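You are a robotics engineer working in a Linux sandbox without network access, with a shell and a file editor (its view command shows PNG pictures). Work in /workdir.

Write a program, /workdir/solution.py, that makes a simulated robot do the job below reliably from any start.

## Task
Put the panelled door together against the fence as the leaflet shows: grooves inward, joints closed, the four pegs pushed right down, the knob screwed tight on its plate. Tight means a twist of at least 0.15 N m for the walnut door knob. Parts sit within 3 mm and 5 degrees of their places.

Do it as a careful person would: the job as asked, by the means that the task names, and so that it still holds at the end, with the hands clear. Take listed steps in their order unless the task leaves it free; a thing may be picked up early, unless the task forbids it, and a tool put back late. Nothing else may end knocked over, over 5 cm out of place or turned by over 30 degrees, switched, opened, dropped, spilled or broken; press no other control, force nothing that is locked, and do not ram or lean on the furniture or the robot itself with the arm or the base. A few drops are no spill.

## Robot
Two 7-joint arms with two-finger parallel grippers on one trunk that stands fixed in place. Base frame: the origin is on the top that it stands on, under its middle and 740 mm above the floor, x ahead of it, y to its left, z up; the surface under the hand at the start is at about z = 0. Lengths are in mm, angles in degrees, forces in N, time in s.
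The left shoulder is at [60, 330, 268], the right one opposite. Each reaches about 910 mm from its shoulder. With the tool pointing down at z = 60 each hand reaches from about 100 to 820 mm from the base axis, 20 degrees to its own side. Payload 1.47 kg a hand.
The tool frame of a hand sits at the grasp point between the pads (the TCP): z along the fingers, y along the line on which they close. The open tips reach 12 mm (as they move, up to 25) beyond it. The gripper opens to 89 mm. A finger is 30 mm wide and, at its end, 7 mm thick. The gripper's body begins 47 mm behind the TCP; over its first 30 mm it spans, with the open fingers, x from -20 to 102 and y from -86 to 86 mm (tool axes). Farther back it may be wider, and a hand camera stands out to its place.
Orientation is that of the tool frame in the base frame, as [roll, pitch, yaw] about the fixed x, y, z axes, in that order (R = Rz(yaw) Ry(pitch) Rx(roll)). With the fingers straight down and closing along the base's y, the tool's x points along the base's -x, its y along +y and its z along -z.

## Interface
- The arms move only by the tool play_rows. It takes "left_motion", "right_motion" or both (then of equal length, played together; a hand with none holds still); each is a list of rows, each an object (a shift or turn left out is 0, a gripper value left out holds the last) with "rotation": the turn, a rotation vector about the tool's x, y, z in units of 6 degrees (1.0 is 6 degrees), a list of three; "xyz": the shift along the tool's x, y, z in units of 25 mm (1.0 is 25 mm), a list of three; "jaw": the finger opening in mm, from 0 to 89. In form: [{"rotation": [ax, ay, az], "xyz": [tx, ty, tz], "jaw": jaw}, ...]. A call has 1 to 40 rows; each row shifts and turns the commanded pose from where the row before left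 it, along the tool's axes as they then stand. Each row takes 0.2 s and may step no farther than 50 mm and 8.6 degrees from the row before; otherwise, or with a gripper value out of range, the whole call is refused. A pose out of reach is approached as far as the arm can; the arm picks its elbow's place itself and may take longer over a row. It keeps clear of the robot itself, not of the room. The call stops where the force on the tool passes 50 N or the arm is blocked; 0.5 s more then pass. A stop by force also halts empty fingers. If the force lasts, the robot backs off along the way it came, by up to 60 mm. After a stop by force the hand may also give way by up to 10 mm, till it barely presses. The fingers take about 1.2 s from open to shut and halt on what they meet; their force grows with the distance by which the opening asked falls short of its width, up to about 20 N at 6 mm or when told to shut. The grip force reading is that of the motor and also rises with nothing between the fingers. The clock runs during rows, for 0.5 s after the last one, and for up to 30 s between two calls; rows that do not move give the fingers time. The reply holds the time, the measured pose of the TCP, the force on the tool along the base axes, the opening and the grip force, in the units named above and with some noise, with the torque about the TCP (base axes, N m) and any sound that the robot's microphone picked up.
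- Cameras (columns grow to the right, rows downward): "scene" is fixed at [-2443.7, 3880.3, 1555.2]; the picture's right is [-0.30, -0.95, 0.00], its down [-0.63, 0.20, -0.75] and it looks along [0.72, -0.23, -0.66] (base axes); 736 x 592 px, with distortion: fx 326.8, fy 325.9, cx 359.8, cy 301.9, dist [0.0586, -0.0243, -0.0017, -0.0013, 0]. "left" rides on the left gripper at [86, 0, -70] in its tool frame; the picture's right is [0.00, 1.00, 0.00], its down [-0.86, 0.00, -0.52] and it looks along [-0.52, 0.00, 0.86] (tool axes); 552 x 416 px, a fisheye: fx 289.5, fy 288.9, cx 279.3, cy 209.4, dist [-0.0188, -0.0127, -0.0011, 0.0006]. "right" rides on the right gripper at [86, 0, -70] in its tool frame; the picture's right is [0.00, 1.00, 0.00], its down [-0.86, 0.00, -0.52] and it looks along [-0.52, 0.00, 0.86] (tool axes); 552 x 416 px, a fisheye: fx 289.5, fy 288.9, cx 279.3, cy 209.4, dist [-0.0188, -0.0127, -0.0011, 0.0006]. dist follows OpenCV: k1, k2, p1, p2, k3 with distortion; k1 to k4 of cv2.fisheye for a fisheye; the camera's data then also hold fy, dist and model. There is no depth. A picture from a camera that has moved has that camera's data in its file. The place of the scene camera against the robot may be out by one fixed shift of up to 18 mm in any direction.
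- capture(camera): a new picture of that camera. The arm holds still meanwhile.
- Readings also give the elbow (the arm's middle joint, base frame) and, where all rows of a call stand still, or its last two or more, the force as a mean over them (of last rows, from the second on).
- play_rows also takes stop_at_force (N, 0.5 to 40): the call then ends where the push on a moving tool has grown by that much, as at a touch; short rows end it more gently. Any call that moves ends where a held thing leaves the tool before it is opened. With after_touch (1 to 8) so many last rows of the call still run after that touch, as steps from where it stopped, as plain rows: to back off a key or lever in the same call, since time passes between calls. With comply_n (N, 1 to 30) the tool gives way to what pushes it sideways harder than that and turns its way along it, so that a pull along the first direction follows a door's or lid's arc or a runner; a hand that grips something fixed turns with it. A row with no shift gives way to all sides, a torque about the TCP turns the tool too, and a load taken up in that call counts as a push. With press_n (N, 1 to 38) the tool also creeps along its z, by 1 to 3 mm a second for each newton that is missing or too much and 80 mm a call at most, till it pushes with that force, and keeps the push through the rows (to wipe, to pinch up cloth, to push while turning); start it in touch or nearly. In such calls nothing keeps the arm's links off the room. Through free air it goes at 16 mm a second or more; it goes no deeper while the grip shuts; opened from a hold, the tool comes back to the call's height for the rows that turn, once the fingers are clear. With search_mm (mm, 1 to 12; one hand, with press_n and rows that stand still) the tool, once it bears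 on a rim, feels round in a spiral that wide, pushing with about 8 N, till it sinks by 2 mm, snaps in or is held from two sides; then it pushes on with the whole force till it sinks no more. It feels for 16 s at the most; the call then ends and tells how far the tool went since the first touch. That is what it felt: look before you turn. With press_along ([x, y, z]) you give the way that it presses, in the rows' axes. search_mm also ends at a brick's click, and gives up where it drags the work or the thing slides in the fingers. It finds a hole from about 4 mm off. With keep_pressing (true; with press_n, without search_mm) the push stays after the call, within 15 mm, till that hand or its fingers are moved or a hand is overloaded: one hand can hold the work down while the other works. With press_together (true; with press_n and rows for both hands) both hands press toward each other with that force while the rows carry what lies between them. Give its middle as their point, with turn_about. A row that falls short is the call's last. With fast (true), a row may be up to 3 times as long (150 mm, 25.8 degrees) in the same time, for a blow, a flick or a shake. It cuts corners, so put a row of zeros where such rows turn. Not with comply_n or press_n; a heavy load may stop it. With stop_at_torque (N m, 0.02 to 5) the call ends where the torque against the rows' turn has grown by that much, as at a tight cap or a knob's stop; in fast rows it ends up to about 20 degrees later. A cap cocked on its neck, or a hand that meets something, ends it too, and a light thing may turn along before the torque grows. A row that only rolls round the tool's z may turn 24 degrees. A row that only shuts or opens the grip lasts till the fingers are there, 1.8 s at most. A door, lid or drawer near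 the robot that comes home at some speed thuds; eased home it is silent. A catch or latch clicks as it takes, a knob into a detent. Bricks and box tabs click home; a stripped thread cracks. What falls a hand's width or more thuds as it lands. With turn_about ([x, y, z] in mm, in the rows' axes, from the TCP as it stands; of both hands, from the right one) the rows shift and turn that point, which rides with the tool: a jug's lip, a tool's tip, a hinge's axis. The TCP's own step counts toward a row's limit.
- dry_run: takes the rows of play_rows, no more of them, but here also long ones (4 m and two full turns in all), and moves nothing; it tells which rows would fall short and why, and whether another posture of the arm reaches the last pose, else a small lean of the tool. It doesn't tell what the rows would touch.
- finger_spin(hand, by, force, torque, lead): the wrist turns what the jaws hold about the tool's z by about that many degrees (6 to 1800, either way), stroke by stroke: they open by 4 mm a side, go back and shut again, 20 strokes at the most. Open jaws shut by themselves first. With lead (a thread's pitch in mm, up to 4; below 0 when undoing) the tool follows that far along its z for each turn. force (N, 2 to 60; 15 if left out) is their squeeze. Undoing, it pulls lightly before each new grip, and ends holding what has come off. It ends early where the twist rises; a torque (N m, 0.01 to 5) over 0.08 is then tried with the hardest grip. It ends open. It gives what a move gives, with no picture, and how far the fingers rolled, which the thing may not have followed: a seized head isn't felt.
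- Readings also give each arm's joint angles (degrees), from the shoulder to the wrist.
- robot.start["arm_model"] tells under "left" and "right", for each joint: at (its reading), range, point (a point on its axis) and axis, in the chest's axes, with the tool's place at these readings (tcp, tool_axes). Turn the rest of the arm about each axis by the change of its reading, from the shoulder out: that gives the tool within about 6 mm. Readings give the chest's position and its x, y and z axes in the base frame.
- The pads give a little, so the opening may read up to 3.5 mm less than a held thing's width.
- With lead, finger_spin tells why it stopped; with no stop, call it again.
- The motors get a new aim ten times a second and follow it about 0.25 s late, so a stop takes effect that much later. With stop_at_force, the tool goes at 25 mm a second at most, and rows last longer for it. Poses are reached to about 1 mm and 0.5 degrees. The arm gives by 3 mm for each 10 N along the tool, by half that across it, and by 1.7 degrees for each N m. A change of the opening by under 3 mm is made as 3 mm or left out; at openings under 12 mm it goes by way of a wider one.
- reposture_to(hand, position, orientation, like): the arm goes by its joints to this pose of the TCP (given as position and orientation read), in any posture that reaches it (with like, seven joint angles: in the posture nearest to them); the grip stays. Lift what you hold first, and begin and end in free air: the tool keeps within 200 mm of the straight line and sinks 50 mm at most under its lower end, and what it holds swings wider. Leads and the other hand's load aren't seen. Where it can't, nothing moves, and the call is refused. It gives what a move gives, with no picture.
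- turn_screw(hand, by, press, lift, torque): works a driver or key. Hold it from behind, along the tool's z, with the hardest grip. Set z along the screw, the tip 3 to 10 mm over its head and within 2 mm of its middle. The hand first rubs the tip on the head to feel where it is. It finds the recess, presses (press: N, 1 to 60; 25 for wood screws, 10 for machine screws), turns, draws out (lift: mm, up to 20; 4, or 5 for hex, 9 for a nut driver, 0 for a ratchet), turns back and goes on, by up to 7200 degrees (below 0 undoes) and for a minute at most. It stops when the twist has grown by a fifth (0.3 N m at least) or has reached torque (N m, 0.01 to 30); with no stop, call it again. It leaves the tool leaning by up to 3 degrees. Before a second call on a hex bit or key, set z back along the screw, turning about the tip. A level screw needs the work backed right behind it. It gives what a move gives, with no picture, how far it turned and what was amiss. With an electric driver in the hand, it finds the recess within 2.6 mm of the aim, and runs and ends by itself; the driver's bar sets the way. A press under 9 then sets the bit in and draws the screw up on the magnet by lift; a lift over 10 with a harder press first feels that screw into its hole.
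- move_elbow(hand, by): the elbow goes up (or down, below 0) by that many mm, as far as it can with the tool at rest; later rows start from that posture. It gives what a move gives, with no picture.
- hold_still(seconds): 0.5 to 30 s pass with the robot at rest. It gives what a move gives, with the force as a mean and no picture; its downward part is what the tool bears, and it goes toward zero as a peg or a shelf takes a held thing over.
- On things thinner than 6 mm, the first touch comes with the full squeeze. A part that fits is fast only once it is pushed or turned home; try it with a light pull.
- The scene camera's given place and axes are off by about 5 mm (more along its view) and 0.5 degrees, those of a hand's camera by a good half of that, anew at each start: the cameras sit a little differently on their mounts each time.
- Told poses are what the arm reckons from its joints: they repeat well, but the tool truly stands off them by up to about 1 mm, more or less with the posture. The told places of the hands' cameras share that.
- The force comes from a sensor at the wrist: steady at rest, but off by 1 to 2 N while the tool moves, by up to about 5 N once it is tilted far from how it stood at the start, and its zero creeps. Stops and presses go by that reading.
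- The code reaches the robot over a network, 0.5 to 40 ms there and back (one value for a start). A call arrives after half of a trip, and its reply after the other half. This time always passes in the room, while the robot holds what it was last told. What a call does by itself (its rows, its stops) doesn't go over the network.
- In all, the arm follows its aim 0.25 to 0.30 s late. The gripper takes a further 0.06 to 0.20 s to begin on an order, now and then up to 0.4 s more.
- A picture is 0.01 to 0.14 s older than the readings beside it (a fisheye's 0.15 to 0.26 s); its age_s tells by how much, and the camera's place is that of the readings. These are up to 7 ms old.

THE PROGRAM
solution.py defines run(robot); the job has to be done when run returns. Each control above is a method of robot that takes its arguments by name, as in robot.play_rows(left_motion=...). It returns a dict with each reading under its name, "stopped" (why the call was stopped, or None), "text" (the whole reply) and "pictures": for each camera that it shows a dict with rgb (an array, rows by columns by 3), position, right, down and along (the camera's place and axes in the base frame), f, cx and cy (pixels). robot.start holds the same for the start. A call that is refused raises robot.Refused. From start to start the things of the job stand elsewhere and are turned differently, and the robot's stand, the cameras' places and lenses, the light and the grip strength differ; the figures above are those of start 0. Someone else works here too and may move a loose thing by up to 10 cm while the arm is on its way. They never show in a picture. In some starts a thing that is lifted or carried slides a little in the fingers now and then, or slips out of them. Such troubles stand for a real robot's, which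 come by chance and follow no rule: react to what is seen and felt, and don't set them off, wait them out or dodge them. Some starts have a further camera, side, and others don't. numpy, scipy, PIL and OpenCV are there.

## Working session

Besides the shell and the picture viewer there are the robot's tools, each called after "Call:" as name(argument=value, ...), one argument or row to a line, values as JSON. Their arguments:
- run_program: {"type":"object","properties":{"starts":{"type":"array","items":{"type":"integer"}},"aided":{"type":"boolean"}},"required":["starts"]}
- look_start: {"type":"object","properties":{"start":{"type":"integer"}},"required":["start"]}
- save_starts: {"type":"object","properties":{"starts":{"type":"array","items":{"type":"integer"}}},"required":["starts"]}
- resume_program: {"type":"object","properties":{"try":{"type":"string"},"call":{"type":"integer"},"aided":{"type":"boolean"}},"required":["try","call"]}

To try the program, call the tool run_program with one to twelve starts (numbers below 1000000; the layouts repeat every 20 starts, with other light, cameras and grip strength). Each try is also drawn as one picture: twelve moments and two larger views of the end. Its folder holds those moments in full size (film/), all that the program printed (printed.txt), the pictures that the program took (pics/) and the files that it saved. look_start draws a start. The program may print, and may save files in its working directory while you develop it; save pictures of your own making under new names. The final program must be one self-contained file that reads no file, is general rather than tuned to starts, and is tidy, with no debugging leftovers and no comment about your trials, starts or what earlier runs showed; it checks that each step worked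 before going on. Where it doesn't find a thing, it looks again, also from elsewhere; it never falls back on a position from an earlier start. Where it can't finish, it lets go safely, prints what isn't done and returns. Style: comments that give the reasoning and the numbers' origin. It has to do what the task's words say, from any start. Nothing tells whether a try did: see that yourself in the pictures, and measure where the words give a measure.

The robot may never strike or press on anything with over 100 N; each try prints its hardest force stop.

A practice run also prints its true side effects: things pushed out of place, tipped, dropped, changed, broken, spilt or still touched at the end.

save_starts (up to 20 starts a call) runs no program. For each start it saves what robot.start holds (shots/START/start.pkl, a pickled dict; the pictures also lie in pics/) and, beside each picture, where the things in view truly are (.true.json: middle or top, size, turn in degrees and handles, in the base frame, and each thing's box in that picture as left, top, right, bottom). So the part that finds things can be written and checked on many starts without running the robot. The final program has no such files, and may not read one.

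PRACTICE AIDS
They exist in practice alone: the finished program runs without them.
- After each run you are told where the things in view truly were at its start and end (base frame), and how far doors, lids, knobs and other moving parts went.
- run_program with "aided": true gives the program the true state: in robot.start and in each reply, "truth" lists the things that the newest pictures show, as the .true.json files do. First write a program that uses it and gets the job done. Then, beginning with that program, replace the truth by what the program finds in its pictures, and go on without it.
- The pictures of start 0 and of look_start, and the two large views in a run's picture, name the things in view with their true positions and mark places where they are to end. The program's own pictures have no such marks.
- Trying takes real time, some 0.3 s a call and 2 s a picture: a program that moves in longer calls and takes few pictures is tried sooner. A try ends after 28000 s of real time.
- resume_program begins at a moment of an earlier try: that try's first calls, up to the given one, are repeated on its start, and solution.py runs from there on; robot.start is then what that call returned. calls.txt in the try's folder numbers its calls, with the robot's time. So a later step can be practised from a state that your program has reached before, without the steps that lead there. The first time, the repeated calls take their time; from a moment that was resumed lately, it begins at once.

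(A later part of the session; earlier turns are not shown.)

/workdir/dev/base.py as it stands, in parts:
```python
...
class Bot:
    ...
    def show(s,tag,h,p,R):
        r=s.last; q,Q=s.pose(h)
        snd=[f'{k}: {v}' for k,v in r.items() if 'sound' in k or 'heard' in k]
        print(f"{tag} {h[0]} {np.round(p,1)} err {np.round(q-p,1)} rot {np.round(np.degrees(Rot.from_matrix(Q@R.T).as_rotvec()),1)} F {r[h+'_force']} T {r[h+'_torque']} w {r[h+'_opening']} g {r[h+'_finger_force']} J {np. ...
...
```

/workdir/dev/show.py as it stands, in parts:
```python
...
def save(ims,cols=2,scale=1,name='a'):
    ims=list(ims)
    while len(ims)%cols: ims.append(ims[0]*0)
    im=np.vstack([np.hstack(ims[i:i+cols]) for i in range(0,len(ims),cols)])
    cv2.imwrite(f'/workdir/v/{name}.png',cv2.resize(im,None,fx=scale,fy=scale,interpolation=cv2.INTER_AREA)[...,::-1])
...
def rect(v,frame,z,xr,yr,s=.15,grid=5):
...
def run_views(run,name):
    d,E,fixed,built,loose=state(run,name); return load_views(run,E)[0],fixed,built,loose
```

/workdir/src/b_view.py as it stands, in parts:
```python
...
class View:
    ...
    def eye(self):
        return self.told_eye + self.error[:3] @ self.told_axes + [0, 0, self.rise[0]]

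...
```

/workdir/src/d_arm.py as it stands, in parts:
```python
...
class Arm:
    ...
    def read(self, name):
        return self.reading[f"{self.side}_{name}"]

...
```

```bash
cd /workdir && cat src/f_handling.py
```

```text
# --------------------------------------------------------------------------
# Handling: picking up, laying down, dragging and pushing
# --------------------------------------------------------------------------

# How a kind is held: the width between the pads, the height of the fingertips over
# its foot, and how far off its middle it may be taken without tipping in the fingers.
Hold = namedtuple("Hold", "width tips offsets")
HOLDS = {"hinge stile": Hold(36, 3, (0, 25, -25, 50, -50)), "knob stile": Hold(36, 3, (0, 25, -25, 50, -50)),
         "end rail": Hold(36, 3, (0, 18, -18, 35, -35)), "narrow rail": Hold(26, 3, (0, 18, -18, 35, -35)),
         "panel": Hold(55, 2.5, (0, 18, -18, 35, -35)), "knob": Hold(28, 10, (0,)),
         "plate": Hold(26, 0.7, (0,)), "peg": Hold(8, 24, (0,))}
# The hand is `offset` along the thing, turned by `turn` against it, and leans by `lean`
# about the line on which it closes.
Grip = namedtuple("Grip", "arm offset turn lean", defaults=[0])
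CLEARANCE = 10.0  # the fingers come down this much wider than the thing
LIFT = 32.0  # over the highest loose thing, the knob stile's stud


def grip_pose(thing, grip, hold=None):
    hold = hold or HOLDS[thing.kind]
    flat = compose(thing.pose, [grip.offset, 0, grip.turn])
    return grip.arm.unwound(tips_at(flat, thing.z + hold.tips, hold.width, (0, grip.lean)))


def hovering(pose, opening):
    return raised(pose, max(HOVER + tip_depth(opening) - pose[2], 25))


class Handling(Bench):
    def serves(self, grip, thing, room):
        pose, width = grip_pose(thing, grip), HOLDS[thing.kind].width
        return (self.promising(grip.arm, pose) and grip.arm.reaches(hovering(pose, width))
                and room.passes(hand_points(width + CLEARANCE), [pose]))

    def grips(self, thing, room, leans=(0,)):
        choices = itertools.product(self.arms, HOLDS[thing.kind].offsets, range(0, 360, 30 if thing.round else 180), leans)
        return [grip for grip in itertools.starmap(Grip, choices) if self.serves(grip, thing, room)]

    def spots(self, thing, room, near, keep_off):
        """Free places for the thing, the least way from the poses `near` first."""
        places = lattice(np.arange(-330, 61, 30), np.arange(-570, 571, 30), [0])
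        places = [compose(self.fence, place) for place in places]
        places = [place for place in places if all(apart(place, arm.shoulder) > 280 for arm in self.arms)]
        places.sort(key=lambda place: sum(apart(place, pose) for pose in near))
        for place, yaw in itertools.product(places, (0, 180, 90, 270, 45, 135, 225, 315)):
            spot = thing.at(place + [0, 0, yaw])
            if room.takes(spot) and not (keep_off and keep_off.heights(spot.to_base(spot.underside), 12).any()):
                yield spot

    def plan(self, thing, goals, keep_off=None):
        """The next move toward one of the goals: (grip, where to), or None if no grip is
        to be had. Without goals, any place will do that is off the area `keep_off`."""
        for margin, spacing in ((5, 22), (1, 22), (1, 12)):
            room = self.room(margin, thing)
            # The knob is too tall for its foot to be dragged; near a shoulder a leaning hand takes it.
            leans = (0, 12, -12, 24, -24) if thing.kind == "knob" else (0,)
            here = self.grips(thing, room, leans)
            there = {goal: self.grips(goal, room) for goal in goals}
            direct = [(grip, goal) for grip in here for goal in goals if grip in there[goal]]
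            if direct:
                return min(direct, key=lambda way: self.effort(thing, *way))
            onward = {grip for grips in there.values() for grip in grips}
            if here and (onward or not goals) and (margin == 1 or not goals):
                near = [thing.pose] + [goal.pose for goal in goals[:1]]
                for spot in self.spots(thing, self.room(spacing, thing), near, keep_off):
                    grips = self.grips(spot, room, leans)
                    common = [grip for grip in here if grip in grips]
                    if common and (not goals or onward.intersection(grips)):
                        return min(((grip, spot) for grip in common), key=lambda way: self.effort(thing, *way))
        return None

    def effort(self, thing, grip, goal):
        """Prefers a grip at the middle, the arm already at work, and little turning."""
        rolls = [abs(grip.arm.roll(grip_pose(each, grip))) for each in (thing, goal)]
        turning = abs(grip_pose(thing, grip)[3] - grip_pose(goal, grip)[3])
        return 4 * abs(grip.offset) + 4 * abs(grip.lean) + 60 * (grip.arm is not self.working) + 0.5 * max(rolls) + 0.3 * turning

    def fetch(self, thing, goals, keep_off=None):
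        """Gets the thing into a hand that can take it to one of the goals, by way of the
        table where one grip does not serve for both ends. Returns (grip, goal)."""
        for _ in range(5):
            way = self.plan(thing, goals, keep_off)
            if way is None:
                self.drag(thing)
                continue
            grip, goal = self.take(thing, way[0]), way[1]
            if goal in goals or not goals:
                return grip, goal
            self.lay(thing, grip, goal)
        raise Retry(f"cannot get hold of the {thing.kind}")

    def bring(self, thing, goals, keep_off=None):
        self.lay(thing, *self.fetch(thing, goals, keep_off))

    def seize(self, thing, grip, hold=None, wider=CLEARANCE):
        """Comes down round the thing from above it and shuts."""
        arm, hold = grip.arm, hold or HOLDS[thing.kind]
        pose = grip_pose(thing, grip, hold)
        above = hovering(pose, hold.width)
        if np.abs(above - arm.pose).max() > 4 or arm.jaw != hold.width + wider:
            self.travel(arm, above, hold.width + wider)
        if arm.move(raised(pose, 25), pose, step=5, touch=8):
            raise Retry(f"the fingers came down on something at the {thing.kind}")
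        arm.set_jaw(0)
        self.check_hold(arm, thing, hold)
        # The pads centre the thing and turn it with them; only its lengthwise place is its own.
        along = relative(arm.measured()[[0, 1, 3]], thing.pose)[0]
        missed = along - relative(pose[[0, 1, 3]], thing.pose)[0]
        thing.pose, self.held = compose(arm.pose[[0, 1, 3]], [along, 0, -grip.turn]), thing
        return grip if thing.round else grip._replace(offset=grip.offset - missed * math.cos(math.radians(grip.turn)))

    def check_hold(self, arm, thing, hold=None):
        width = (hold or HOLDS[thing.kind]).width
        if not width - 4.5 < arm.read("opening") < width + 2:  # the pads give by up to 3.5 mm
            raise Retry(f"the {thing.kind} is not in the fingers")

    def take(self, thing, grip):
        arm, hold = grip.arm, HOLDS[thing.kind]
        self.travel(arm, hovering(grip_pose(thing, grip), hold.width), hold.width + CLEARANCE)
        self.measure(arm, thing)
        grip = self.carrying = self.seize(thing, grip)
        self.follow(arm, [raised(arm.pose, LIFT)], step=16)
        self.check_hold(arm, thing)
        return grip

    def lay(self, thing, grip, goal):
        arm, pose = grip.arm, grip_pose(goal, grip)
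        self.travel(arm, raised(pose, LIFT))
        self.check_hold(arm, thing)
        self.follow(arm, [raised(pose, -0.3)], step=5, touch=10)
        if arm.measured()[2] > pose[2] + 10:
            raise Retry(f"something is in the way of the {thing.kind}")
        thing.z = goal.z
        self.release(arm)
        self.measure(arm, thing)

    def release(self, arm, wider=CLEARANCE):
        """Opens a little and goes straight up."""
        self.held = self.carrying = None
        opening = arm.set_jaw(min(arm.read("opening") + 1.5 + wider, OPEN))
        self.follow(arm, [hovering(arm.pose, opening)], step=25, rest=2)

    def let_go(self):
        """Leaves the working hand empty and over the table. What it carries is laid on the
        nearest free spot, or else lowered till it touches: it is never dropped."""
        arm, thing, grip = self.working, self.held, self.carrying
        if grip:
            try:
                self.check_hold(arm, thing)
                room = self.room(1, thing)
                for spot in self.spots(thing, self.room(22, thing), [thing.pose], Thing("site", self.fence)):
                    if self.serves(grip, spot, room):
                        return self.lay(thing, grip, spot)
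            except Retry:
                pass
            if self.held and arm.read("opening") > 3:
                self.follow(arm, [raised(arm.pose, -thing.z)], step=4, touch=5)
        if self.held or arm.pose[2] < HOVER + tip_depth(0) - 5:
            self.release(arm, 6)

    @staticmethod
    def pressing(arm, flat, z, roll):
        """The pose that puts the tips of the shut fingers on a point, leaning them toward
        the shoulder as far as the reach demands; None if 35 degrees are not enough."""
        bearing = arm.bearing(flat)
        for lean in range(0, 36, 5):
            pose = hand_pose([*flat[:2], bearing + 180 - roll], z, lean * turn_z(roll - 180)[:2, 1])
            tips = lattice([-15, 15], [-7, 7], [tip_depth(0)]) @ hand_axes(pose).T
            pose[:3] -= tips[tips[:, 2] < tips[:, 2].min() + 0.1].mean(0)
            if arm.reaches(pose, -6) and arm.reaches(raised(pose, LIFT), -6):
                return pose
        return None

    def drag(self, thing):
        """Draws a thing that cannot be gripped where it lies (too near a shoulder or a
        neighbour) into the open, with the shut fingers pressing on its top."""
        tight, wide, points = self.room(0, thing), self.room(6, thing), hand_points(0)
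        top = thing.z + max(solid.high[2] for solid in thing.solids[:2])
        spot = compose(thing.pose, [22 * (thing.kind == "knob stile"), 0, 0])  # beside the stud
        for length, heading in itertools.product(range(20, 200, 15), range(0, 360, 15)):
            shift = turn_z(heading)[:, 0] * length
            if not all(tight.takes(thing.at(thing.pose + shift * s)) for s in spaced(8 / length, 1, 5 / length)):
                continue
            if not all(self.grips(thing.at(thing.pose + shift * s), wide) for s in (1, 1 - 10 / length)):
                continue
            for arm, roll in itertools.product(sorted(self.arms, key=lambda a: apart(a.shoulder, spot)), (90, -90, 0)):
                start = self.pressing(arm, spot, top, roll)
                path = [] if start is None else between([start, start + [*shift, 0, 0, 0]])
                if path and all(map(arm.reaches, path)) and tight.passes(points, path):
                    return self.drag_along(arm, thing, start, shift)
        raise Retry(f"the {thing.kind} is hemmed in")

    def drag_along(self, arm, thing, start, shift):
        above, before = raised(start, LIFT), thing.pose.copy()
        # The hand takes its lean on the way in from where it can still stand upright.
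        out = compose([*arm.shoulder[:2], arm.bearing(start)], [max(apart(start, arm.shoulder), 250), 0, 0])
        upright = hand_pose([*out[:2], start[3]], HOVER + tip_depth(0))
        self.travel(arm, upright, 0)
        self.follow(arm, [above], rest=2)
        self.measure(arm, thing)
        start = start + [*(thing.pose - before)[:2], 0, 0, 0, 0]
        # 2.5 mm past the touch, the arm's give makes about 8 N.
        if arm.move(raised(start, -2.5), step=4, touch=20):
            raise Retry(f"the fingers came down on something at the {thing.kind}")
        arm.move(arm.pose + [*shift, 0, 0, 0], step=8, touch=20)
        thing.pose[:2] += (arm.pose - start)[:2]
        self.follow(arm, [raised(arm.pose, LIFT), upright], rest=2)
        self.measure(arm, thing)

    def push(self, contact, distance, force, spread):
        """Pushes from the point `contact` ([x, y, heading]) on for `distance` mm, or till the force
        is reached, and returns how far it got. The edges of the fingers, `spread` apart, are upright
        and keep the thing square; where there is no room for that, the back of a finger does it."""
        for turn, opening, depth in ((180, spread, 15), (0, spread, 15), (90, 0, 9), (270, 0, 9)):
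            start, end = (hand_pose(compose(contact, [s - depth, 0, turn]), 3 + tip_depth(opening))
                          for s in (-5, distance))
            for arm in self.by_turn():
                start, end = arm.unwound(start), arm.unwound(end)
                if arm.reaches(start) and arm.reaches(end) and self.clear_of_tall(opening, end):
                    self.travel(arm, hovering(start, opening), opening)
                    if arm.move(start, step=5, touch=8):
                        raise Retry("the fingers came down on something")
                    arm.move(end, step=1.5, touch=force, rest=2)
                    short = relative(contact, end)[0] - relative(contact, arm.measured())[0]
                    self.follow(arm, [start, hovering(start, opening)], step=25, rest=2)
                    return distance - short
        raise Retry("no hand can push there")

    def clear_of_tall(self, opening, pose):
        leaflet = [thing for thing in self.things if thing.kind == "leaflet"]
        return Room(self.clutter, leaflet, 2).passes(hand_points(opening), [pose])
```

```bash
cd /workdir && cat src/g_door.py
```

```text
# --------------------------------------------------------------------------
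# The door, in the leaflet's order
# --------------------------------------------------------------------------

# Places in the fence's axes. They follow from the parts' sizes: stiles 36 wide, rails
# 108 between the shoulders, and three equal openings of 46 between the rails.
PLACES = [("hinge stile", (-18, 0, 90)), ("end rail", (-90, 113, 180)), ("panel", (-90, 72, 0)),
          ("narrow rail", (-90, 36, 0)), ("panel", (-90, 0, 0)), ("narrow rail", (-90, -36, 0)),
          ("panel", (-90, -72, 0)), ("end rail", (-90, -113, 0)), ("knob stile", (-162, 0, -90))]
# The hole farthest from the block comes first, while there is a choice of pegs to reach it with.
PEGS = [(stile, hole) for stile in (0, 8) for hole in PEG_HOLES]
STEPS = [kind for kind, _ in PLACES] + ["peg"] * len(PEGS) + ["plate", "knob"]

END_RAILS, KNOB_STILE = (1, 7), 8

# Where each is laid down, from its place: clear of its joint (tenons are 26 long, the fence's
# arms 30) and with room for a finger beside it, or behind a tenon.
LAID = [(-38, 0), (-34, 0)] + [(-14, -25)] * 5 + [(-34, -22), (-46, 0)]
STILE_SHORT = -18.0  # how far a stile can go in with a finger still in front of it
# A rail is led by its rear tenon, as the panel leaves no room for a finger beside its body.
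BY_TENON, TENON_TIP = Hold(24, 3, ()), 79.5
# Where to try a hole, along and across the pads. It takes a thing from 0.8 mm off; the
# pads centre the thing across, so only along them can it be far out.
PECKS = [(0, 0), (1.2, 0), (-1.2, 0), (0.6, 1.1), (-0.6, -1.1), (-0.6, 1.1), (0.6, -1.1),
         (2.5, 0), (-2.5, 0), (3.8, 0), (-3.8, 0)]
PITCH = 1.0  # the knob sank 6.5 mm in six turns
TWIST = 0.22  # N m: the 0.15 asked for, and a margin for the wrist's sensor
ATTEMPTS = 8  # for each step


class Door(Handling):
    def free_end(self, rail):
        """The tip of an end rail's rear tenon, in the fence's axes."""
        return min((relative(self.fence, compose(rail.pose, [x, 0, 0]))[:2] for x in (-TENON_TIP, TENON_TIP)), key=tuple)

    def frame(self, number):
        """The axes in which a part has its place: the fence's, but shifted to the parts that it has
        to meet. Those are measured in the same picture as it is, so that the arm's errors cancel."""
        if number == 0:
            return self.fence
        if number == KNOB_STILE:
            shift = np.mean([self.free_end(self.built[rail]) for rail in END_RAILS], axis=0) + [90 + TENON_TIP, 0]
        else:
            shift = relative(self.fence, self.built[0].pose)[:2] - PLACES[0][1][:2]
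        return compose(self.fence, [*shift, 0])

    def place(self, number, dx=0.0, dy=0.0):
        return compose(self.frame(number), np.add(PLACES[number][1], [dx, dy, 0]))

    def misplacement(self, number, part, period=180):
        """How far the part is from its place, in the fence's axes."""
        dx, dy, turn = relative(self.frame(number), part.pose) - PLACES[number][1]
        return dx, dy, wrap(turn, period)

    def lies_ready(self, number, part):
        """Whether the part is where it gets laid down, or further in, and the right way round."""
        dx, dy, turn = self.misplacement(number, part, 180 if part.kind in ("panel", "narrow rail") else 360)
        return (part.groove_known and abs(turn) < 7
                and LAID[number][0] - 12 < dx < 4 and LAID[number][1] - 12 < dy < 8)

    def choose(self, number):
        """Of equal parts: one on the site, else the nearest one that can be gripped."""
        site = Thing("site", self.fence)
        return min(self.loose_ones(PLACES[number][0]), key=lambda thing: (
            not self.lies_ready(number, thing), not site.heights(thing.to_base(thing.underside)).any(),
            not self.grips(thing, self.room(1, thing)), apart(thing.pose, self.fence)))

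    def make_room(self, part, laid, home):
        """Moves off the site what lies where the part and the fingers round it will be."""
        for thing in list(self.loose):
            outline = thing.to_base(thing.underside)
            if thing is not part and (laid.heights(outline, 40).any() or home.heights(outline, 15).any()):
                self.bring(thing, [], Thing("site", self.fence))

    def find_groove(self, rail):
        """An end rail's groove shows as a dark band, but only from well to the side."""
        darkness = {}
        for side in (1, -1):
            # The camera 140 mm to the side and as high, looking across the rail or along it.
            poses = [hand_pose(compose(compose(rail.pose, [along, 140 * side, 90 * side + turn]), [-86, 0, 180]), 72)
                     for turn in (0, 30, -30, 60, -60) for along in (0, 40, -40)]
            for arm, pose in itertools.islice(self.reachable(poses, OPEN, self.by_turn()), 1):
                self.travel(arm, pose, OPEN)
                view = self.measure(arm, rail)
                face = rail.to_base(lattice([0], [18 * side], [0]) + lattice(np.arange(-45, 46, 2), [0], [15, 10, 3]))
                red = view.colours(face)[:, 0].reshape(-1, 3)
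                seen = np.isfinite(red).all(1) & (cast(self.things, view.eye, face[2::3] - view.eye)[0] > 0.98)
                if seen.sum() > 8:
                    upper, middle, lower = np.median(red[seen], axis=0)
                    darkness[side] = 1 - 2 * middle / (upper + lower)
            if abs(darkness.get(side, 0.1) - 0.1) > 0.07:
                break
        if not darkness:
            raise Retry("cannot see the end rail's sides")
        if darkness.get(1, 0.1) < darkness.get(-1, 0.1):
            rail.pose[2] += 180
        rail.groove_known = True

    def inspect(self, number, part, arms):
        """Measures the part, and those that it has to meet, in one picture from above the joint."""
        middle = relative(self.fence, part.pose)
        poses = [hand_pose(compose(self.fence, [min(middle[0] + 25, -70) + x, middle[1] + y, 180]), 95)
                 for x in (0, 30) for y in (0, 40)]
        others = ([self.built[rail] for rail in END_RAILS] if number == KNOB_STILE
                  else self.built[:min(number, 2)] or [self.fixed["fence"]])
        for arm, pose in itertools.islice(self.reachable(poses, 60, arms), 1):
            self.travel(arm, pose, 60)
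            self.measure(arm, part, others)
            return self.misplacement(number, part)
        raise Retry("no hand can look at the joint")

    def staged(self, number, part, dx, dy):
        """The part as it would lie at (dx, dy) from its place, the same end first as now."""
        pose = self.place(number, dx, dy)
        return part.at([*pose[:2], part.pose[2] + wrap(pose[2] - part.pose[2], 180)])

    def leading_grip(self, number, part):
        """The grip and hold with which the part can be slid all the way to its joint."""
        hold, offset = HOLDS[part.kind], 0.0
        if number in END_RAILS:
            hold, offset = BY_TENON, -math.copysign(TENON_TIP, math.cos(math.radians(part.pose[2] - self.fence[2])))
        ends = [self.staged(number, part, dx, LAID[number][1])
                for dx in (LAID[number][0], STILE_SHORT * ("stile" in part.kind))]
        # Near a shoulder the hand has to lean; past 24 degrees its camera would come down on the door.
        grips = [Grip(arm, offset, turn, lean) for arm in self.arms for turn in (0, 180) for lean in range(-24, 25, 6)]
        for grip in sorted(grips, key=lambda g: (abs(g.lean), g.arm is not self.working,
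                                                 abs(g.arm.roll(grip_pose(part, g))))):
            poses = [grip_pose(end, grip, hold) for end in ends]
            if all(grip.arm.reaches(pose) and self.clear_of_tall(hold.width + 4, pose) for pose in poses):
                return grip, hold
        raise Retry(f"no hand can slide the {part.kind}")

    def glide(self, number, part, grip, hold, dx, dy, force):
        """Slides the held part on the table toward (dx, dy) from its place. Returns the dx reached."""
        goal = raised(grip_pose(self.staged(number, part, dx, dy), grip, hold), -0.3)
        self.follow(grip.arm, [goal], step=2, touch=force, rest=2)
        return dx + relative(self.fence, grip.arm.measured())[0] - relative(self.fence, goal)[0]

    def enter(self, number, part, grip, hold):
        """Leads a stile or an end rail into its joint, which has 2 to 3 mm of play. Where it
        catches, it is drawn back and tried 1 mm aside. Returns whether it went in."""
        rail, (dx, dy, _) = number in END_RAILS, self.misplacement(number, part)
        grip, aside = self.seize(part, grip, hold, 7), 0.0
        if dy < -5:
            self.glide(number, part, grip, hold, -30, dy / 2, 10)
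        for attempt in range(6):
            if attempt or dx < STILE_SHORT:
                self.glide(number, part, grip, hold, -30 if rail else -34, aside, 10)
            free = grip.arm.read("torque")[2]
            dx = self.glide(number, part, grip, hold, *((4, aside, 8) if rail else (STILE_SHORT, aside, 4.5)))
            torque = grip.arm.read("torque")[2] - free  # a stile's caught end makes 0.12 N m at 1 N
            entered = dx > STILE_SHORT - 1.2 and (rail or abs(torque) < 0.12)
            if entered:
                break
            # A tenon meets the groove's solid end at dx = -25.5, and its bottom at -20.5.
            too_far_out = number == 0 or (dx < -22) == rail
            aside -= (1 if too_far_out else -1) * np.sign(PLACES[number][1][1] if rail else round(torque, 1))
        else:
            self.glide(number, part, grip, hold, LAID[number][0], 0, 10)
        part.z = 0.0
        self.release(grip.arm, 3)
        return entered

    def shove(self, part, heading, back, distance, force, spread):
        """Pushes the part on by `distance` at most, at its face `back` mm behind its middle."""
        contact = compose([*part.pose[:2], self.fence[2] + heading], [-back, 0, 0])
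        part.pose[:2] += self.push(contact, distance, force, spread) * turn_z(contact[2])[:2, 0]
        part.pose[2] += wrap(self.fence[2] - part.pose[2], 90)

    def advance(self, number, part):
        """Looks at the part and does the next thing that it needs. False once it is home."""
        grip, hold = self.leading_grip(number, part)
        dx, dy, turn = self.inspect(number, part, [grip.arm, *self.arms])
        if "stile" in part.kind:
            if dx > -1.5 and abs(turn) < 0.6:
                return False
            if number == KNOB_STILE and dx < LAID[number][0] + 3 and self.true_rails():
                self.inspect(number, part, [grip.arm, *self.arms])
            if dx > STILE_SHORT - 1.5 or self.enter(number, part, grip, hold):
                self.shove(part, 0, 18, 6 - self.misplacement(number, part)[0], 12, 70)
        elif number in END_RAILS:
            if dx > -1.2 and abs(dy - TENON_TIP * math.radians(turn)) < 1.2:  # at the rear tenon's tip
                return False
            self.enter(number, part, grip, hold)
        elif dx < -1.5 and dy > -18:
            self.shove(part, 0, 58.5, -dx, 10, 0 if part.kind == "narrow rail" else 30)
        elif dy < -1.2 or abs(turn) > 1.5:
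            if dx < -1.5:
                self.glide(number, part, self.seize(part, grip), hold, 0, dy, 10)
                part.z = 0.0
                self.release(grip.arm, 6)
            self.shove(part, 90, hold.width / 2, -self.misplacement(number, part)[1], 10, 50)
        else:
            return False
        return True

    def true_rails(self):
        """The end rails can swing by 2 degrees in their mortises, 5 mm at the free tenons. If
        these are not as far apart as the knob stile's mortises, sets them anew and says so."""
        left, right = (self.free_end(self.built[rail])[1] - PLACES[rail][1][1] for rail in END_RAILS)
        for rail in END_RAILS if abs(left - right) > 1.8 else ():
            self.settle(rail, self.built[rail])
        return abs(left - right) > 1.8

    def settle(self, number, part):
        if all(self.advance(number, part) for _ in range(5)):
            raise Retry(f"the {part.kind} does not go home")

    def fit(self, number):
        part, laid = self.choose(number), self.place(number, *LAID[number])
        self.make_room(part, part.at(laid), part.at(self.place(number)))
        if not part.groove_known:
            self.find_groove(part)
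        if not self.lies_ready(number, part):
            turns = (0, 180) if part.kind in ("panel", "narrow rail") else (0,)
            self.bring(part, [part.at(laid + [0, 0, turn]) for turn in turns])
        self.settle(number, part)
        self.done(part)

    # ---- pegs, plate and knob

    def seats(self, thing, target, spot, z):
        """The thing as it is to stand at height z on a spot of the target, turned every way."""
        return [thing.at([*target.to_base([*spot, 0])[:2], yaw], z) for yaw in range(0, 360, 30)]

    def hold_over(self, thing, seats):
        grip, goal = self.fetch(thing, seats)
        # From this height the camera sees the thing's foot and its seat, one clear of the other.
        self.travel(grip.arm, raised(grip_pose(goal, grip), 38))
        return grip.arm

    def aim(self, arm, target, spot, z):
        """The pose that stands the held thing on its seat, from a picture that shows both."""
        self.check_hold(arm, self.held)
        self.measure(arm, target, [self.held])
        return arm.pose + [*(self.seats(self.held, target, spot, z)[0].origin - self.held.origin), 0, 0, 0]

    def thread(self, arm, target, spot, z, rim):
        """Lowers the held thing to height z past a rim at height `rim`. If it lands on the
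        rim it is lifted and tried a little aside: to feel round would drag the door along."""
        thing, home = self.held, self.aim(arm, target, spot, z)
        for along, across in PECKS:
            aim = home + [*turn_z(home[3]) @ [along, across, 0], 0, 0, 0]
            self.follow(arm, [raised(aim, rim - z + 12)], step=10, rest=1)
            if not self.follow(arm, [raised(aim, rim - z - 5)], step=1.5, touch=4):
                # 2 mm too deep, the arm's give makes 7 N.
                self.follow(arm, [raised(aim, -2)], step=2, touch=15)
                thing.z = z
                return self.release(arm)
            if thing.z > rim + 1.5:
                # An early touch: it has slid down in the fingers, which also misled the aim.
                thing.z = rim
                self.follow(arm, [raised(arm.pose, 38 + z - rim)], step=10, rest=2)
                home = self.aim(arm, target, spot, z)
            else:
                self.follow(arm, [raised(arm.pose, 12)], step=10)
                self.check_hold(arm, thing)
        raise Retry(f"the {thing.kind} does not go in")

    def press_top(self, thing, force):
        """Presses on the thing with the shut fingers, and returns how much too high it stands."""
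        for arm, pose in itertools.islice(self.reachable([hand_pose([*thing.pose[:2], yaw], thing.top + tip_depth(0))
                                                          for yaw in self.working.pose[3] + np.arange(0, 360, 30)],
                                                         0, self.by_turn(), thing), 1):
            self.travel(arm, raised(pose, 25), 0)
            arm.move(raised(pose, -1 - force / 5), step=2, touch=force, rest=2)
            excess = arm.measured()[2] - pose[2]
            self.follow(arm, [raised(pose, 25)], step=25, rest=2)
            return excess
        raise Retry(f"no hand reaches the {thing.kind}")

    def done(self, thing):
        self.loose.remove(thing)
        self.built.append(thing)

    def peg(self, stile, spot):
        hole, pegs = Thing("hole", compose(stile.pose, [*spot, 0]), THICK), self.loose_ones("peg")
        peg = min(pegs, key=lambda peg: apart(peg.pose, hole.pose))
        if apart(peg.pose, hole.pose) > 5:
            # The one with most grips that also serve at the hole.
            room, seats = self.room(1), self.seats(peg, hole, (0, 0), 0.0)
            onward = {grip for seat in seats for grip in self.grips(seat, room)}
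            peg = max(pegs, key=lambda peg: len(onward.intersection(self.grips(peg, self.room(1, peg)))))
            self.thread(self.hold_over(peg, seats), hole, (0, 0), 0.0, THICK)
        # Right down, it stands on the table. If it does not get there, the joint is not shut.
        excess = self.press_top(peg, 25)
        if excess > 2:
            self.square_up()
        if abs(excess) > 2:
            raise Retry("the peg is not right down")
        self.done(peg)

    def plate(self):
        plate, stile = self.loose_ones("plate")[0], self.built[KNOB_STILE]
        if apart(plate.pose, stile.to_base([*STUD, 0])) > 3:
            arm = self.hold_over(plate, self.seats(plate, stile, STUD, THICK))
            self.thread(arm, stile, STUD, THICK, STUD_TOP)
            self.measure(arm, plate, [stile])
        if apart(plate.pose, stile.to_base([*STUD, 0])) > 3:
            raise Retry("the plate is not on the stud")
        self.done(plate)

    def screw(self, arm):
        """Turns the knob between the fingers, and returns whether the twist was reached."""
        self.carrying = None  # on its thread, it would lift the door with it
        for _ in range(5):
            arm.reading = self.robot.finger_spin(hand=arm.side, by=1800, lead=PITCH, torque=TWIST)
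            if arm.reading["stopped"]:
                break
        arm.pose, tight = arm.measured(), "torque" in (arm.reading["stopped"] or "")
        self.release(arm, 0)
        return tight

    def knob(self):
        knob, plate = self.loose_ones("knob")[0], self.built[-1]
        if apart(knob.pose, plate.pose) > 5:
            arm = self.hold_over(knob, self.seats(knob, plate, (0, 0), plate.top))
            for _ in range(2):
                home = self.aim(arm, plate, (0, 0), plate.top)
                self.follow(arm, [raised(home, 20)], step=10, rest=1)
                self.follow(arm, [raised(home, 2)], step=1.2, touch=4)
                if knob.z < STUD_TOP + 2:
                    break
                knob.z = STUD_TOP  # an early touch: it has slid down in the fingers
                self.follow(arm, [raised(arm.pose, 32)], step=10, rest=2)
        for _ in range(3):
            if not self.held:
                grips = self.grips(knob, self.room(1, knob))
                if not grips:
                    break
                arm = self.seize(knob, min(grips, key=lambda grip: self.effort(knob, grip, knob))).arm
            knob.z = plate.top
            tight, excess = self.screw(arm), self.press_top(knob, 10)
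            if excess < -2:
                raise Retry("the knob has come off the stud")
            if tight and excess < 1.5:
                return self.done(knob)
            knob.z += excess
        raise Retry("the knob is not tight")

    def square_up(self):
        """Screwing may have shifted the door: centres it, and closes it up against the fence."""
        stile = self.built[KNOB_STILE]
        for attempt in range(4):
            self.inspect(KNOB_STILE, stile, self.by_turn())
            dx, aside, turn = relative(self.fence, stile.pose) - PLACES[KNOB_STILE][1]
            if attempt and dx > -2.5 and abs(wrap(turn)) < 0.8 and abs(aside) < 2.5:
                return
            if abs(aside) > 2:
                rail = stile.at(compose(self.fence, [-90, aside + math.copysign(113, aside), 0]))
                self.shove(rail, -math.copysign(90, aside), 18, abs(aside), 15, 50)
            self.shove(stile, 0, 18, 6 - dx, 12, 70)
        raise Retry("the door does not lie square against the fence")

    # ---- the whole job

    def step(self):
        number = len(self.built)
        if number < len(PLACES):
            self.fit(number)
        elif STEPS[number] == "peg":
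            stile, hole = PEGS[number - len(PLACES)]
            self.peg(self.built[stile], hole)
        elif STEPS[number] == "plate":
            self.plate()
        else:
            self.knob()

    def build(self):
        self.get_up()
        troubles = Counter()
        while troubles[len(self.built)] < ATTEMPTS:
            try:
                views = self.survey()
                if not self.calibrated:
                    self.calibrate(views)
                while len(self.built) < len(STEPS):
                    self.step()
                return self.square_up()
            except Retry as trouble:
                print(f"Looking again: {trouble}.")
                troubles[len(self.built)] += 1
                if not isinstance(trouble, Slip):
                    self.failed.append((self.working, self.working.goal))
                self.clear_hand()
        raise GiveUp("too much went wrong")

    def clear_hand(self):
        try:
            self.let_go()
        except Retry as trouble:
            print(f"While letting go: {trouble}.")


def run(robot):
    door = Door(robot)
    try:
        door.build()
        print("The door is together.")
    except (GiveUp, Retry, robot.Refused) as trouble:
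        print(f"Stopped: {trouble}. Not done: {', '.join(STEPS[len(door.built):] or ['squaring up'])}.")
        door.clear_hand()
    try:
        door.rise(door.working)
    except (Retry, robot.Refused) as trouble:
        print(f"The hand stays low: {trouble}.")
```

```bash
cd /workdir && cat dev/m1.py dev/harness.py dev/mk.py dev/show.py dev/offline.py dev/ed.py dev/lg.sh dev/surveys.py; ls runs | tail -30; nproc
```

```text
def run(robot):
    import traceback
    spy=Spy(robot); t0=time.time()
    dev_trace(Door,spy,['fit','bring','take','lay','seize','drag','measure','slide','push','survey','find_groove','inspect','peg','plate','knob','square_up','thread','enter','glide','let_go','identify','press_top','screw'])
    step=Door.step
    def logged(self):
        step(self); dev_state(self,len(self.built))
    Door.step=logged
    clear=Door.clear_hand
    def cleared(self):
        e=sys.exc_info()[1]; spy.log('RETRY',e,'>'.join(x.name for x in traceback.extract_tb(e.__traceback__) if x.name not in('g','logged'))); print('  at call',spy.n,'step',len(self.built)); clear(self); dev_state(self,f'r{spy.n}')
    Door.clear_hand=cleared
    job=dev_load(Door,spy,STATE) if STATE else Door(spy)
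    if STATE:
        first=[1]; survey=job.survey
        job.survey=lambda:(first.pop() and None) if first and not RESURVEY else survey()
        job.calibrate=lambda v:None; job.get_up=lambda:None
    globals()['Door']=lambda r:job
    try: real_run(spy)
    except Exception: print(traceback.format_exc()[-700:])
    spy.save(); print('real',round(time.time()-t0))
def dev_state(job,name):
    d={k:v for k,v in job.__dict__.items() if k not in('robot','arms','right','left','working','held','failed','carrying','survey','calibrate','get_up')}
    pk=lambda t:(t.kind,t.pose,t.z)
    d['fixed']={k:pk(t) for k,t in job.fixed.items()}; d['built']=[pk(t) for t in job.built]; d['loose']=[pk(t) for t in job.loose]
    d['arms']=[{k:v for k,v in a.__dict__.items() if k not in('robot','reading')} for a in job.arms]; d['working']=job.working and job.working.side
    pickle.dump(d,open(f'state_{name}.pkl','wb')); job.robot.log('=== state',name,'after call',job.robot.n)
def dev_load(cls,spy,blob_):
    import zlib,base64
    d=pickle.loads(zlib.decompress(base64.b64decode(blob_))); job=cls.__new__(cls); job.robot=spy; arms=[]
    for a in d.pop('arms'):
        arm=Arm.__new__(Arm); arm.__dict__.update(a); arm.robot=spy; arm.reading=spy.start; arms.append(arm)
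    job.failed=[]; job.carrying=None; job.__dict__.update(d); job.arms=job.right,job.left=tuple(arms); job.held=None
    job.working={'right':arms[0],'left':arms[1],None:None}[d['working']]
    job.fixed={k:Thing(*t) for k,t in d['fixed'].items()}; job.built=[Thing(*t) for t in d['built']]; job.loose=[Thing(*t) for t in d['loose']]
    if 'right_position' not in spy.start:
        r=spy.play_rows(right_motion=[{}])
        for a in arms: a.reading=r
    return job
def dev_trace(cls,spy,names):
    for n in names:
        def wrapit(f,n=n):
            def g(self,*a,**k):
                show=lambda x:(f'{x.kind}{x.pose.round(1)}' if isinstance(x,Thing) else x.side if isinstance(x,Arm) else f'G({x.arm.side},{x.offset:.1f},{x.turn})' if isinstance(x,Grip) else '..' if isinstance(x,(list,View,Hold)) else str(x))
                spy.log('>',n,*map(show,a))
                r=f(self,*a,**k)
                if n=='measure': spy.log('<',show(a[1]))
                if n=='inspect': spy.log('  off',a[0],np.array(r))
                if n=='identify': spy.log('  missing',r,'built',len(self.built),*map(show,self.loose))
                return r
            return g
        if hasattr(cls,n): setattr(cls,n,wrapit(getattr(cls,n)))
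import sys
real_run=run
RESURVEY=False
def bare_arm(spy,side):
    a=Arm.__new__(Arm); a.robot=spy; a.side=side; a.reading=spy.start; a.shoulder=np.array([60,330 if side=='left' else -330,268.]); a.camera_error=np.zeros(6); a.jaw=0; a.pose=np.zeros(6); a.pose=a.unwound(a.measured()); return a
# usage: mk.py [dev_main.py [state.pkl]]
import sys,glob,zlib,base64
s=''.join(open(f).read() for f in sorted(glob.glob('/workdir/src/*.py')))
if len(sys.argv)>1:
    st=base64.b64encode(zlib.compress(open(sys.argv[2],'rb').read())).decode() if len(sys.argv)>2 else ''
    s+='\n'+open('/workdir/dev/log.py').read()+open('/workdir/dev/harness.py').read()+f'STATE={st!r}\n'+open(sys.argv[1]).read()
open('/workdir/solution.py','w').write(s.rstrip('\n')+'\n')
compile(s,'solution.py','exec')
# show.py run state pic... : draws matches of the state's things on pictures
exec(open('/workdir/dev/offline.py').read())
def state(run,name):
    d=pickle.load(open(f'{run}/state_{name}.pkl','rb'))
    E={a['side']:a['camera_error'] for a in d['arms']}
    return d,E,{k:Thing(*t) for k,t in d['fixed'].items()},[Thing(*t) for t in d['built']],[Thing(*t) for t in d['loose']]
def overlay(v,free,things,sc=2,reach=3):
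    im=cv2.resize(v.picture['rgb'],None,fx=sc,fy=sc,interpolation=cv2.INTER_CUBIC)
    for t in free:
        m=match_rims(v,t,things,reach)
        for p,r in zip(v.project(t.to_base(m.points)),misfits(m)):
            cv2.circle(im,tuple(np.round((p+.5)*sc-.5).astype(int).tolist()),1,(0,255,0) if abs(r)<1.2 else (255,0,0),-1)
    return im
def save(ims,cols=2,scale=1,name='a'):
    ims=list(ims)
    while len(ims)%cols: ims.append(ims[0]*0)
    im=np.vstack([np.hstack(ims[i:i+cols]) for i in range(0,len(ims),cols)])
    cv2.imwrite(f'/workdir/v/{name}.png',cv2.resize(im,None,fx=scale,fy=scale,interpolation=cv2.INTER_AREA)[...,::-1])
class Dummy:
    def __init__(s): s.n=0; s.start={'right_position':0}; s.Refused=KeyError
    def log(s,*a): print(*a)
def job_of(run,name):
    d=pickle.load(open(f'{run}/state_{name}.pkl','rb')); job=Door.__new__(Door); job.robot=Dummy(); arms=[]
    for a in d.pop('arms'):
        arm=Arm.__new__(Arm); arm.__dict__.update(a); arm.robot=job.robot; arm.reading={f'{arm.side}_opening':arm.jaw}; arms.append(arm)
    job.failed=[]; job.carrying=None; job.__dict__.update(d); job.arms=job.right,job.left=tuple(arms); job.held=None
    job.working={'right':arms[0],'left':arms[1],None:None}[d['working']]
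    job.fixed={k:Thing(*t) for k,t in d['fixed'].items()}; job.built=[Thing(*t) for t in d['built']]; job.loose=[Thing(*t) for t in d['loose']]
    return job
def rect(v,frame,z,xr,yr,s=.15,grid=5):
    g=np.stack(np.meshgrid(np.arange(*xr,s),np.arange(*yr,s),indexing='ij'),-1)[::-1,::-1]
    P=Thing('fence',frame).to_base(np.dstack([g,np.full(g.shape[:2],z)]))
    im=cv2.remap(v.picture['rgb'],v.project(P).astype(np.float32),None,cv2.INTER_CUBIC).copy()
    if grid:
      for x in range(int(np.ceil(xr[0]/grid))*grid,int(xr[1]),grid):
        for y in range(int(np.ceil(yr[0]/grid))*grid,int(yr[1]),grid):
            cv2.circle(im,(int(round((g[0,0,1]-y)/s)),int(round((g[0,0,0]-x)/s))),1,(255,0,0) if x%10 or y%10 else (255,255,0),-1)
    return im
def by_call(V,n): return [v for v in V if v.picture['n']==n][0]
def truth(v,word=''):
    return [(t['name'][:12],t['centre'],t['yaw'],t['tilt']) for t in v.picture['truth'] or [] if word in t['name']]
def run_views(run,name):
    d,E,fixed,built,loose=state(run,name); return load_views(run,E)[0],fixed,built,loose
# loads the final-style sources for offline tests
import glob,pickle,time,sys
for f in sorted(glob.glob('/workdir/src/*.py')): exec(compile(open(f).read(),f,'exec'))
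np.set_printoptions(precision=2,suppress=True,linewidth=200)
sys.path.insert(0,'/workdir')
from plot_layouts import things as layout_things
KIND={'maple panel':'panel','walnut peg':'peg','brass knob plate':'plate','walnut door knob':'knob','door leaflet':'leaflet'}
def true_things(T):
    out=[]
    for t in T:
        k=KIND.get(t['name'],t['name'])
        if k in SHAPES: out.append(Thing(k,[*t['centre'][:2],t['yaw']+(90 if k=='leaflet' else 0)],z=t['foot_top_z'][0]))
    return out
def layout(s):
    T=true_things(layout_things(s%20)); p=[t for t in T if t.kind=='plate'][0].pose
    return T+[Thing('fence',[p[0]+65,p[1]+400,0]),Thing('peg block',[p[0]+55,p[1]+775,0])]
def load_views(run,errors=None):
    errors=errors or {'left':np.zeros(6),'right':np.zeros(6)}; V=[]
    for p in pickle.load(open(run+'/pics.pkl','rb')):
        h=p['hand']; r=p['reading']; a=Arm.__new__(Arm); a.side=h; a.reading=r; a.pose=np.zeros(6)
        v=View(p,errors[h],a.measured(),r[h+'_opening']); v.hand=h; v.tool=a.measured(); V.append(v)
    return V,errors
def edit(path,*pairs):
    s=open('/workdir/src/'+path).read()
    for a,b in zip(pairs[::2],pairs[1::2]):
        if isinstance(a,tuple):
            assert s.count(a[0])==1,(path,a[0],s.count(a[0])); i=s.index(a[0]); j=s.index(a[1],i+1) if a[1] else len(s); s=s[:i]+b+s[j:]
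        else:
            assert s.count(a)==1,(path,a,s.count(a)); s=s.replace(a,b)
    open('/workdir/src/'+path,'w').write(s)
# lg.sh run from to : compact log between two call numbers
awk -v a=$2 -v b=$3 '/^#/{n=substr($1,2)+0} n>=a&&n<=b' runs/$1/log.txt | sed -e "s/{'stop_at_force': /{F/" -e 's/ o\[\([^,]*\), \([^,]*\), \([^]]*\)\]/ y\3/' -e 's/ T\[[^]]*\]//' -e 's/ J\[[^]]*\]//' -e 's/ play / /' -e 's/capture /cap /' -e 's/, /,/g' -e 's/  */ /g' ${4:+-e} ${4:+'s/ e\[[^]]*\]//'} | grep -v '^> measure' | cut -c1-${W:-150}
# replays the first survey of runs; compares with the truth
exec(open('/workdir/dev/show.py').read())
import os
def blank(E):
    job=Door.__new__(Door); job.fixed={}; job.built=[]; job.loose=[]; job.calibrated=False; job.failed=[]; job.held=None
    arms=[]
    for s in('right','left'):
        a=Arm.__new__(Arm); a.side=s; a.camera_error=E[s]; arms.append(a)
    job.arms=tuple(arms); return job
if __name__=='__main__':
  real=refine
  for run in sys.argv[1:]:
    V,E=load_views(run); V=V[:7]; job=blank(E); sh=[]
    def refine(views,free,*a):
        r=real(views,free,*a); sh.extend((round(float(s),2),t.kind) for s,t in zip(r,free)); return r
    job.fixed['fence']=Survey(V[:1]).find("fence", 1, [], range(-12, 13, 2))[0]
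    H=[]; ll=job.looks_like; job.looks_like=lambda *a:(H.append(round(ll(*a),2)) or H[-1])
    miss=job.identify(V); T=true_things(sum((v.picture['truth'] for v in V),[])); bad=[]
    for t in job.loose:
        m=min((x for x in T if x.kind==t.kind),key=lambda x:apart(x.pose,t.pose))
        if apart(m.pose,t.pose)>4 or (not t.round and abs(wrap(m.pose[2]-t.pose[2],360 if 'stile' in t.kind else 180))>2): bad.append((t.kind,t.pose,m.pose))
    print(run[5:],miss,bad,sorted(sh)[:2],H,flush=True)
015_start26
015_start33
015_start35
015_start37
016_start33
017_start37
018_start21
018_start23
018_start26
018_start33
018_start37
018_start42
018_start44
018_start48
018_start49
018_start51
019_start25
019_start27
019_start30
019_start32
019_start34
019_start36
019_start38
019_start39
019_start40
019_start55
020_start25
020_start30
020_start39
020_start40
2
```

```bash
cd /workdir && cat dev/e7.py; cat dev/kin.py; ls runs/020_start25; ls runs/020_start25/film | head
```

```text
# drops things on purpose and takes pictures of where they land
KIND={'maple panel':'panel','walnut peg':'peg','brass knob plate':'plate','walnut door knob':'knob'}
def run(robot):
    import traceback
    spy=Spy(robot); rng=np.random.default_rng(int(abs(robot.start['right_position'][0]*10+robot.start['right_position'][1]*7)) if 'right_position' in robot.start else 1)
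    job=dev_load(Door,spy,STATE) if STATE else Door(spy)
    if not STATE: job.get_up(); job.calibrate(job.survey())
    used=[]
    def drop(thing,over):
        goals=[thing.at([*over[:2],y],z=20.) for y in rng.permutation(np.arange(0,360,30))[:6]]
        way=job.plan(thing,goals)
        if not way or way[1] not in goals: return False
        grip=job.take(thing,way[0]); arm=grip.arm
        a=rng.uniform(0,360); d=np.array([*turn_z(a)[:2,0],0,0,0,0]); p=raised(grip_pose(way[1],grip),12)
        job.travel(arm,p-d*40); ax=hand_axes(arm.pose)
        rows=[{'xyz':(d[:3]*40@ax/25).tolist()} for _ in range(3)]; rows[0]['jaw']=min(arm.read('opening')+14,89)
        arm.play(rows); arm.pose=arm.measured(); arm.jaw=rows[0]['jaw']; job.held=job.carrying=None
        job.loose.remove(thing); spy.tag=f'{len(used)}:{thing.kind}'; dev_state(job,f'd{len(used)}'); used.append(thing); spy.log('DROP',spy.tag,over)
        n=len(spy.pics); job.overview(np.zeros(3))
        T={tuple(t['centre']):t for p in spy.pics[n:] for t in p['truth'] if KIND.get(t['name'],t['name'])==thing.kind}
        T=[t for t in T.values() if not any(k.kind==thing.kind and apart(k.pose,t['centre'])<6 for k in job.things)]
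        if not T: print(spy.tag,'lost'); return True
        t=min(T,key=lambda t:apart(t['centre'],over)); print(spy.tag,over.round(),'->',t['centre'],t['yaw'],t['tilt'],t['foot_top_z'])
        new=thing.at([*t['centre'][:2],t['yaw']],z=t['foot_top_z'][1]-thing.at(thing.pose).top); job.built.append(new)
        poses=[hand_pose(compose([*t['centre'][:2],y],[86,0,0]),130) for y in range(0,360,30)]
        for arm,pose in itertools.islice(job.reachable(poses,OPEN,job.by_turn()),1):
            job.travel(arm,pose,OPEN); spy.tag+=':close'; arm.look()
        spy.tag=''; return True
    def attempt(thing,where):
        for _ in range(6):
            try:
                if drop(thing,where()): return
            except Retry as e:
                print('retry',e); job.clear_hand(); return
    try:
        if not STATE:
            for kind in rng.permutation(['panel','narrow rail','end rail','hinge stile']):
                thing=job.loose_ones(kind)[0]; others=[t for t in job.loose if t is not thing and not t.round]
                others.sort(key=lambda t:apart(t.pose,thing.pose))
                under=others[0]; attempt(thing,lambda:under.pose+[*rng.uniform(-30,30,2),0])
                if thing not in job.loose: job.loose.remove(under); job.built.append(under)
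        block=job.fixed['peg block'].pose
        for k,peg in enumerate(job.loose_ones('peg')):
            end=compose(job.fence,[rng.choice([-22,-158]),rng.choice([-113,113]),0])
            attempt(peg,lambda:block+(end-block)*rng.uniform(.2+.2*k,.4+.2*k))
        for kind in('plate','knob'):
            thing=job.loose_ones(kind)[0]; end=compose(job.fence,[-165,0,0]); p=thing.pose.copy()
            attempt(thing,lambda:p+(end-p)*rng.uniform(.6 if STATE else .1,1))
    except Exception: print(traceback.format_exc()[-700:])
    spy.save()
class Kin:
    def __init__(s,start,h):
        m=start['arm_model'][h]; c=np.array(start['chest position']); A=np.array(start['chest axes']).T
        s.at=np.array(m['at']); s.rng=np.array(m['range'])
        s.pt=np.array(m['point'])@A.T+c; s.ax=np.array(m['axis'])@A.T; s.ax/=np.linalg.norm(s.ax,axis=1)[:,None]
        s.tcp=A@np.array(m['tcp'])+c; s.R=A@np.array(m['tool_axes']).T
    def fk(s,q):
        R=np.eye(3); t=np.zeros(3); P=[];A=[]
        for i in range(7):
            P.append(R@s.pt[i]+t); A.append(R@s.ax[i])
            Q=Rot.from_rotvec(s.ax[i]*np.radians(q[i]-s.at[i])).as_matrix()
            t=t+R@(s.pt[i]-Q@s.pt[i]); R=R@Q
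        return R@s.tcp+t,R@s.R,np.array(P),np.array(A)
    def ik(s,p,R,q0,fix=2):
        q=np.array(q0,float); free=[i for i in range(7) if i!=fix]
        for it in range(100):
            t,Q,P,A=s.fk(q)
            e=np.r_[(p-t)/300,Rot.from_matrix(R@Q.T).as_rotvec()]
            if np.abs(e).max()<1e-4: break
            J=np.vstack([np.cross(A,t-P).T/300,A.T])[:,free]
            d=J.T@np.linalg.solve(J@J.T+1e-3*np.eye(6),e)
            q[free]+=np.degrees(d*min(1,0.3/np.abs(d).max()))
        q=(q+180)%360-180
        return q,np.abs(e).max()<2e-3
    def planar(s,p,R):
        az=np.degrees(np.arctan2(p[1]-s.pt[0][1],p[0]-s.pt[0][0]))*np.sign(s.ax[0][2])
        q=np.array([az,0,0,110,0,70,0.]); Q=s.fk(q)[1]
        q[6]=np.degrees(Rot.from_matrix(R@Q.T).as_rotvec()@s.fk(q)[3][6])
        return s.ik(np.array(p,float),R,q)
calls.txt
film
film.png
log.txt
pics
pics.pkl
printed.txt
solution.py
state_d0.pkl
state_d1.pkl
state_d2.pkl
state_d3.pkl
state_d4.pkl
state_d5.pkl
00_0s.png
01_24s.png
02_64s.png
03_96s.png
04_114s.png
05_137s.png
06_165s.png
07_196s.png
08_230s.png
09_287s.png
```

```bash
cd /workdir && cat runs/020_start*/printed.txt | cut -c1-150; cat > dev/t1.py <<'E'
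exec(open('/workdir/dev/show.py').read())
ims=[]
for r in (25,30,39,40):
    run=f'runs/020_start{r}'; V,fixed,built,loose=run_views(run,'d0')
    for v in V:
        if v.picture['tag'].endswith('close') and ('peg' in v.picture['tag'] or 'knob' in v.picture['tag']):
            im=rect(v,[*v.eye[:2],0],10,(-60,60),(-60,60),s=.6,grid=0); cv2.putText(im,f"{r} {v.picture['tag'][:-6]}",(3,12),0,.4,(255,255,0)); ims.append(im[:200,:200])
print(len(ims)); save(ims,cols=5)
E
python3 dev/t1.py
```

```text
retry no clear way for the hand
0:narrow rail [ 379. -237.    6.] -> [362.0, -218.0, 22.0] -89.0 14 [-1.0, 46.0]
1:end rail [364.  89. 180.] -> [338.0, 101.0, 27.0] -90.0 0 [18.0, 36.0]
retry the hinge stile is not where it was
2:peg [477.  80.  -0.] -> [473.0, 75.0, 4.0] -100.0 90 [0.0, 8.0]
3:peg [474.  85.  -0.] -> [450.0, 56.0, 19.0] -121.0 0 [0.0, 38.0]
4:peg [ 471. -164.   -0.] -> [462.0, -174.0, 4.0] -169.0 90 [-1.0, 9.0]
retry no clear way for the hand
retry no clear way for the hand
retry no clear way for the hand
0:panel [ 317. -393.  172.] -> [283.0, -414.0, 16.0] 171.0 25 [-4.0, 36.0]
1:end rail [ 341. -107.   17.] -> [338.0, -117.0, 24.0] -90.0 16 [-7.0, 55.0]
2:narrow rail [403. 118. 358.] -> [417.0, 120.0, 27.0] 94.0 0 [18.0, 36.0]
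Traceback (most recent call last):
  File "solution.py", line 1732, in run
    thing=job.loose_ones(kind)[0]; others=[t for t in job.loose if t is not thing and not t.round]
          ~~~~~~~~~~~~~~~~~~~~^^^
IndexError: list index out of range

0:end rail [335. 255. 165.] -> [327.0, 290.0, 21.0] 125.0 14 [-4.0, 45.0]
1:narrow rail [ 327. -422.   38.] -> [283.0, -414.0, 20.0] 86.0 13 [-1.0, 41.0]
2:panel [ 231. -231.   76.] -> [235.0, -261.0, 22.0] -128.0 21 [-4.0, 47.0]
3:hinge stile [382. 181.   2.] -> [350.0, 190.0, 24.0] 8.0 27 [1.0, 47.0]
4:peg [403. 126.  -0.] -> [409.0, 123.0, 4.0] -118.0 90 [-2.0, 10.0]
5:peg [383.  90.  -0.] -> [392.0, 74.0, 4.0] -137.0 90 [-2.0, 10.0]
6:peg [339.  13.   0.] -> [337.0, 15.0, 4.0] -149.0 90 [0.0, 8.0]
7:plate [ 380. -326.   -0.] -> [403.0, -345.0, 2.0] -90.0 0 [0.0, 5.0]
8:knob [ 403. -325.   -1.] -> [393.0, -313.0, 13.0] 57.0 69 [-9.0, 35.0]
retry no clear way for the hand
0:panel [ 470. -394.  108.] -> [490.0, -375.0, 27.0] 30.0 0 [18.0, 36.0]
1:end rail [321. 292.  -0.] -> [325.0, 291.0, 27.0] 25.0 0 [18.0, 36.0]
2:narrow rail [147. 156. 200.] -> [157.0, 119.0, 13.0] 22.0 90 [0.0, 26.0]
3:peg [375. 230.  -0.] -> [349.0, 219.0, 19.0] -117.0 0 [0.0, 38.0]
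4:peg [423. 260.   0.] -> [368.0, 254.0, 4.0] 86.0 90 [-1.0, 9.0]
retry no clear way for the hand
5:peg [298. -25.   0.] -> [292.0, -10.0, 4.0] -40.0 90 [0.0, 9.0]
6:plate [286.  -1.   0.] -> [322.0, -8.0, 2.0] -91.0 0 [0.0, 5.0]
7:knob [ 283. -106.   -1.] -> [269.0, -120.0, 14.0] -85.0 0 [0.0, 27.0]
11
```

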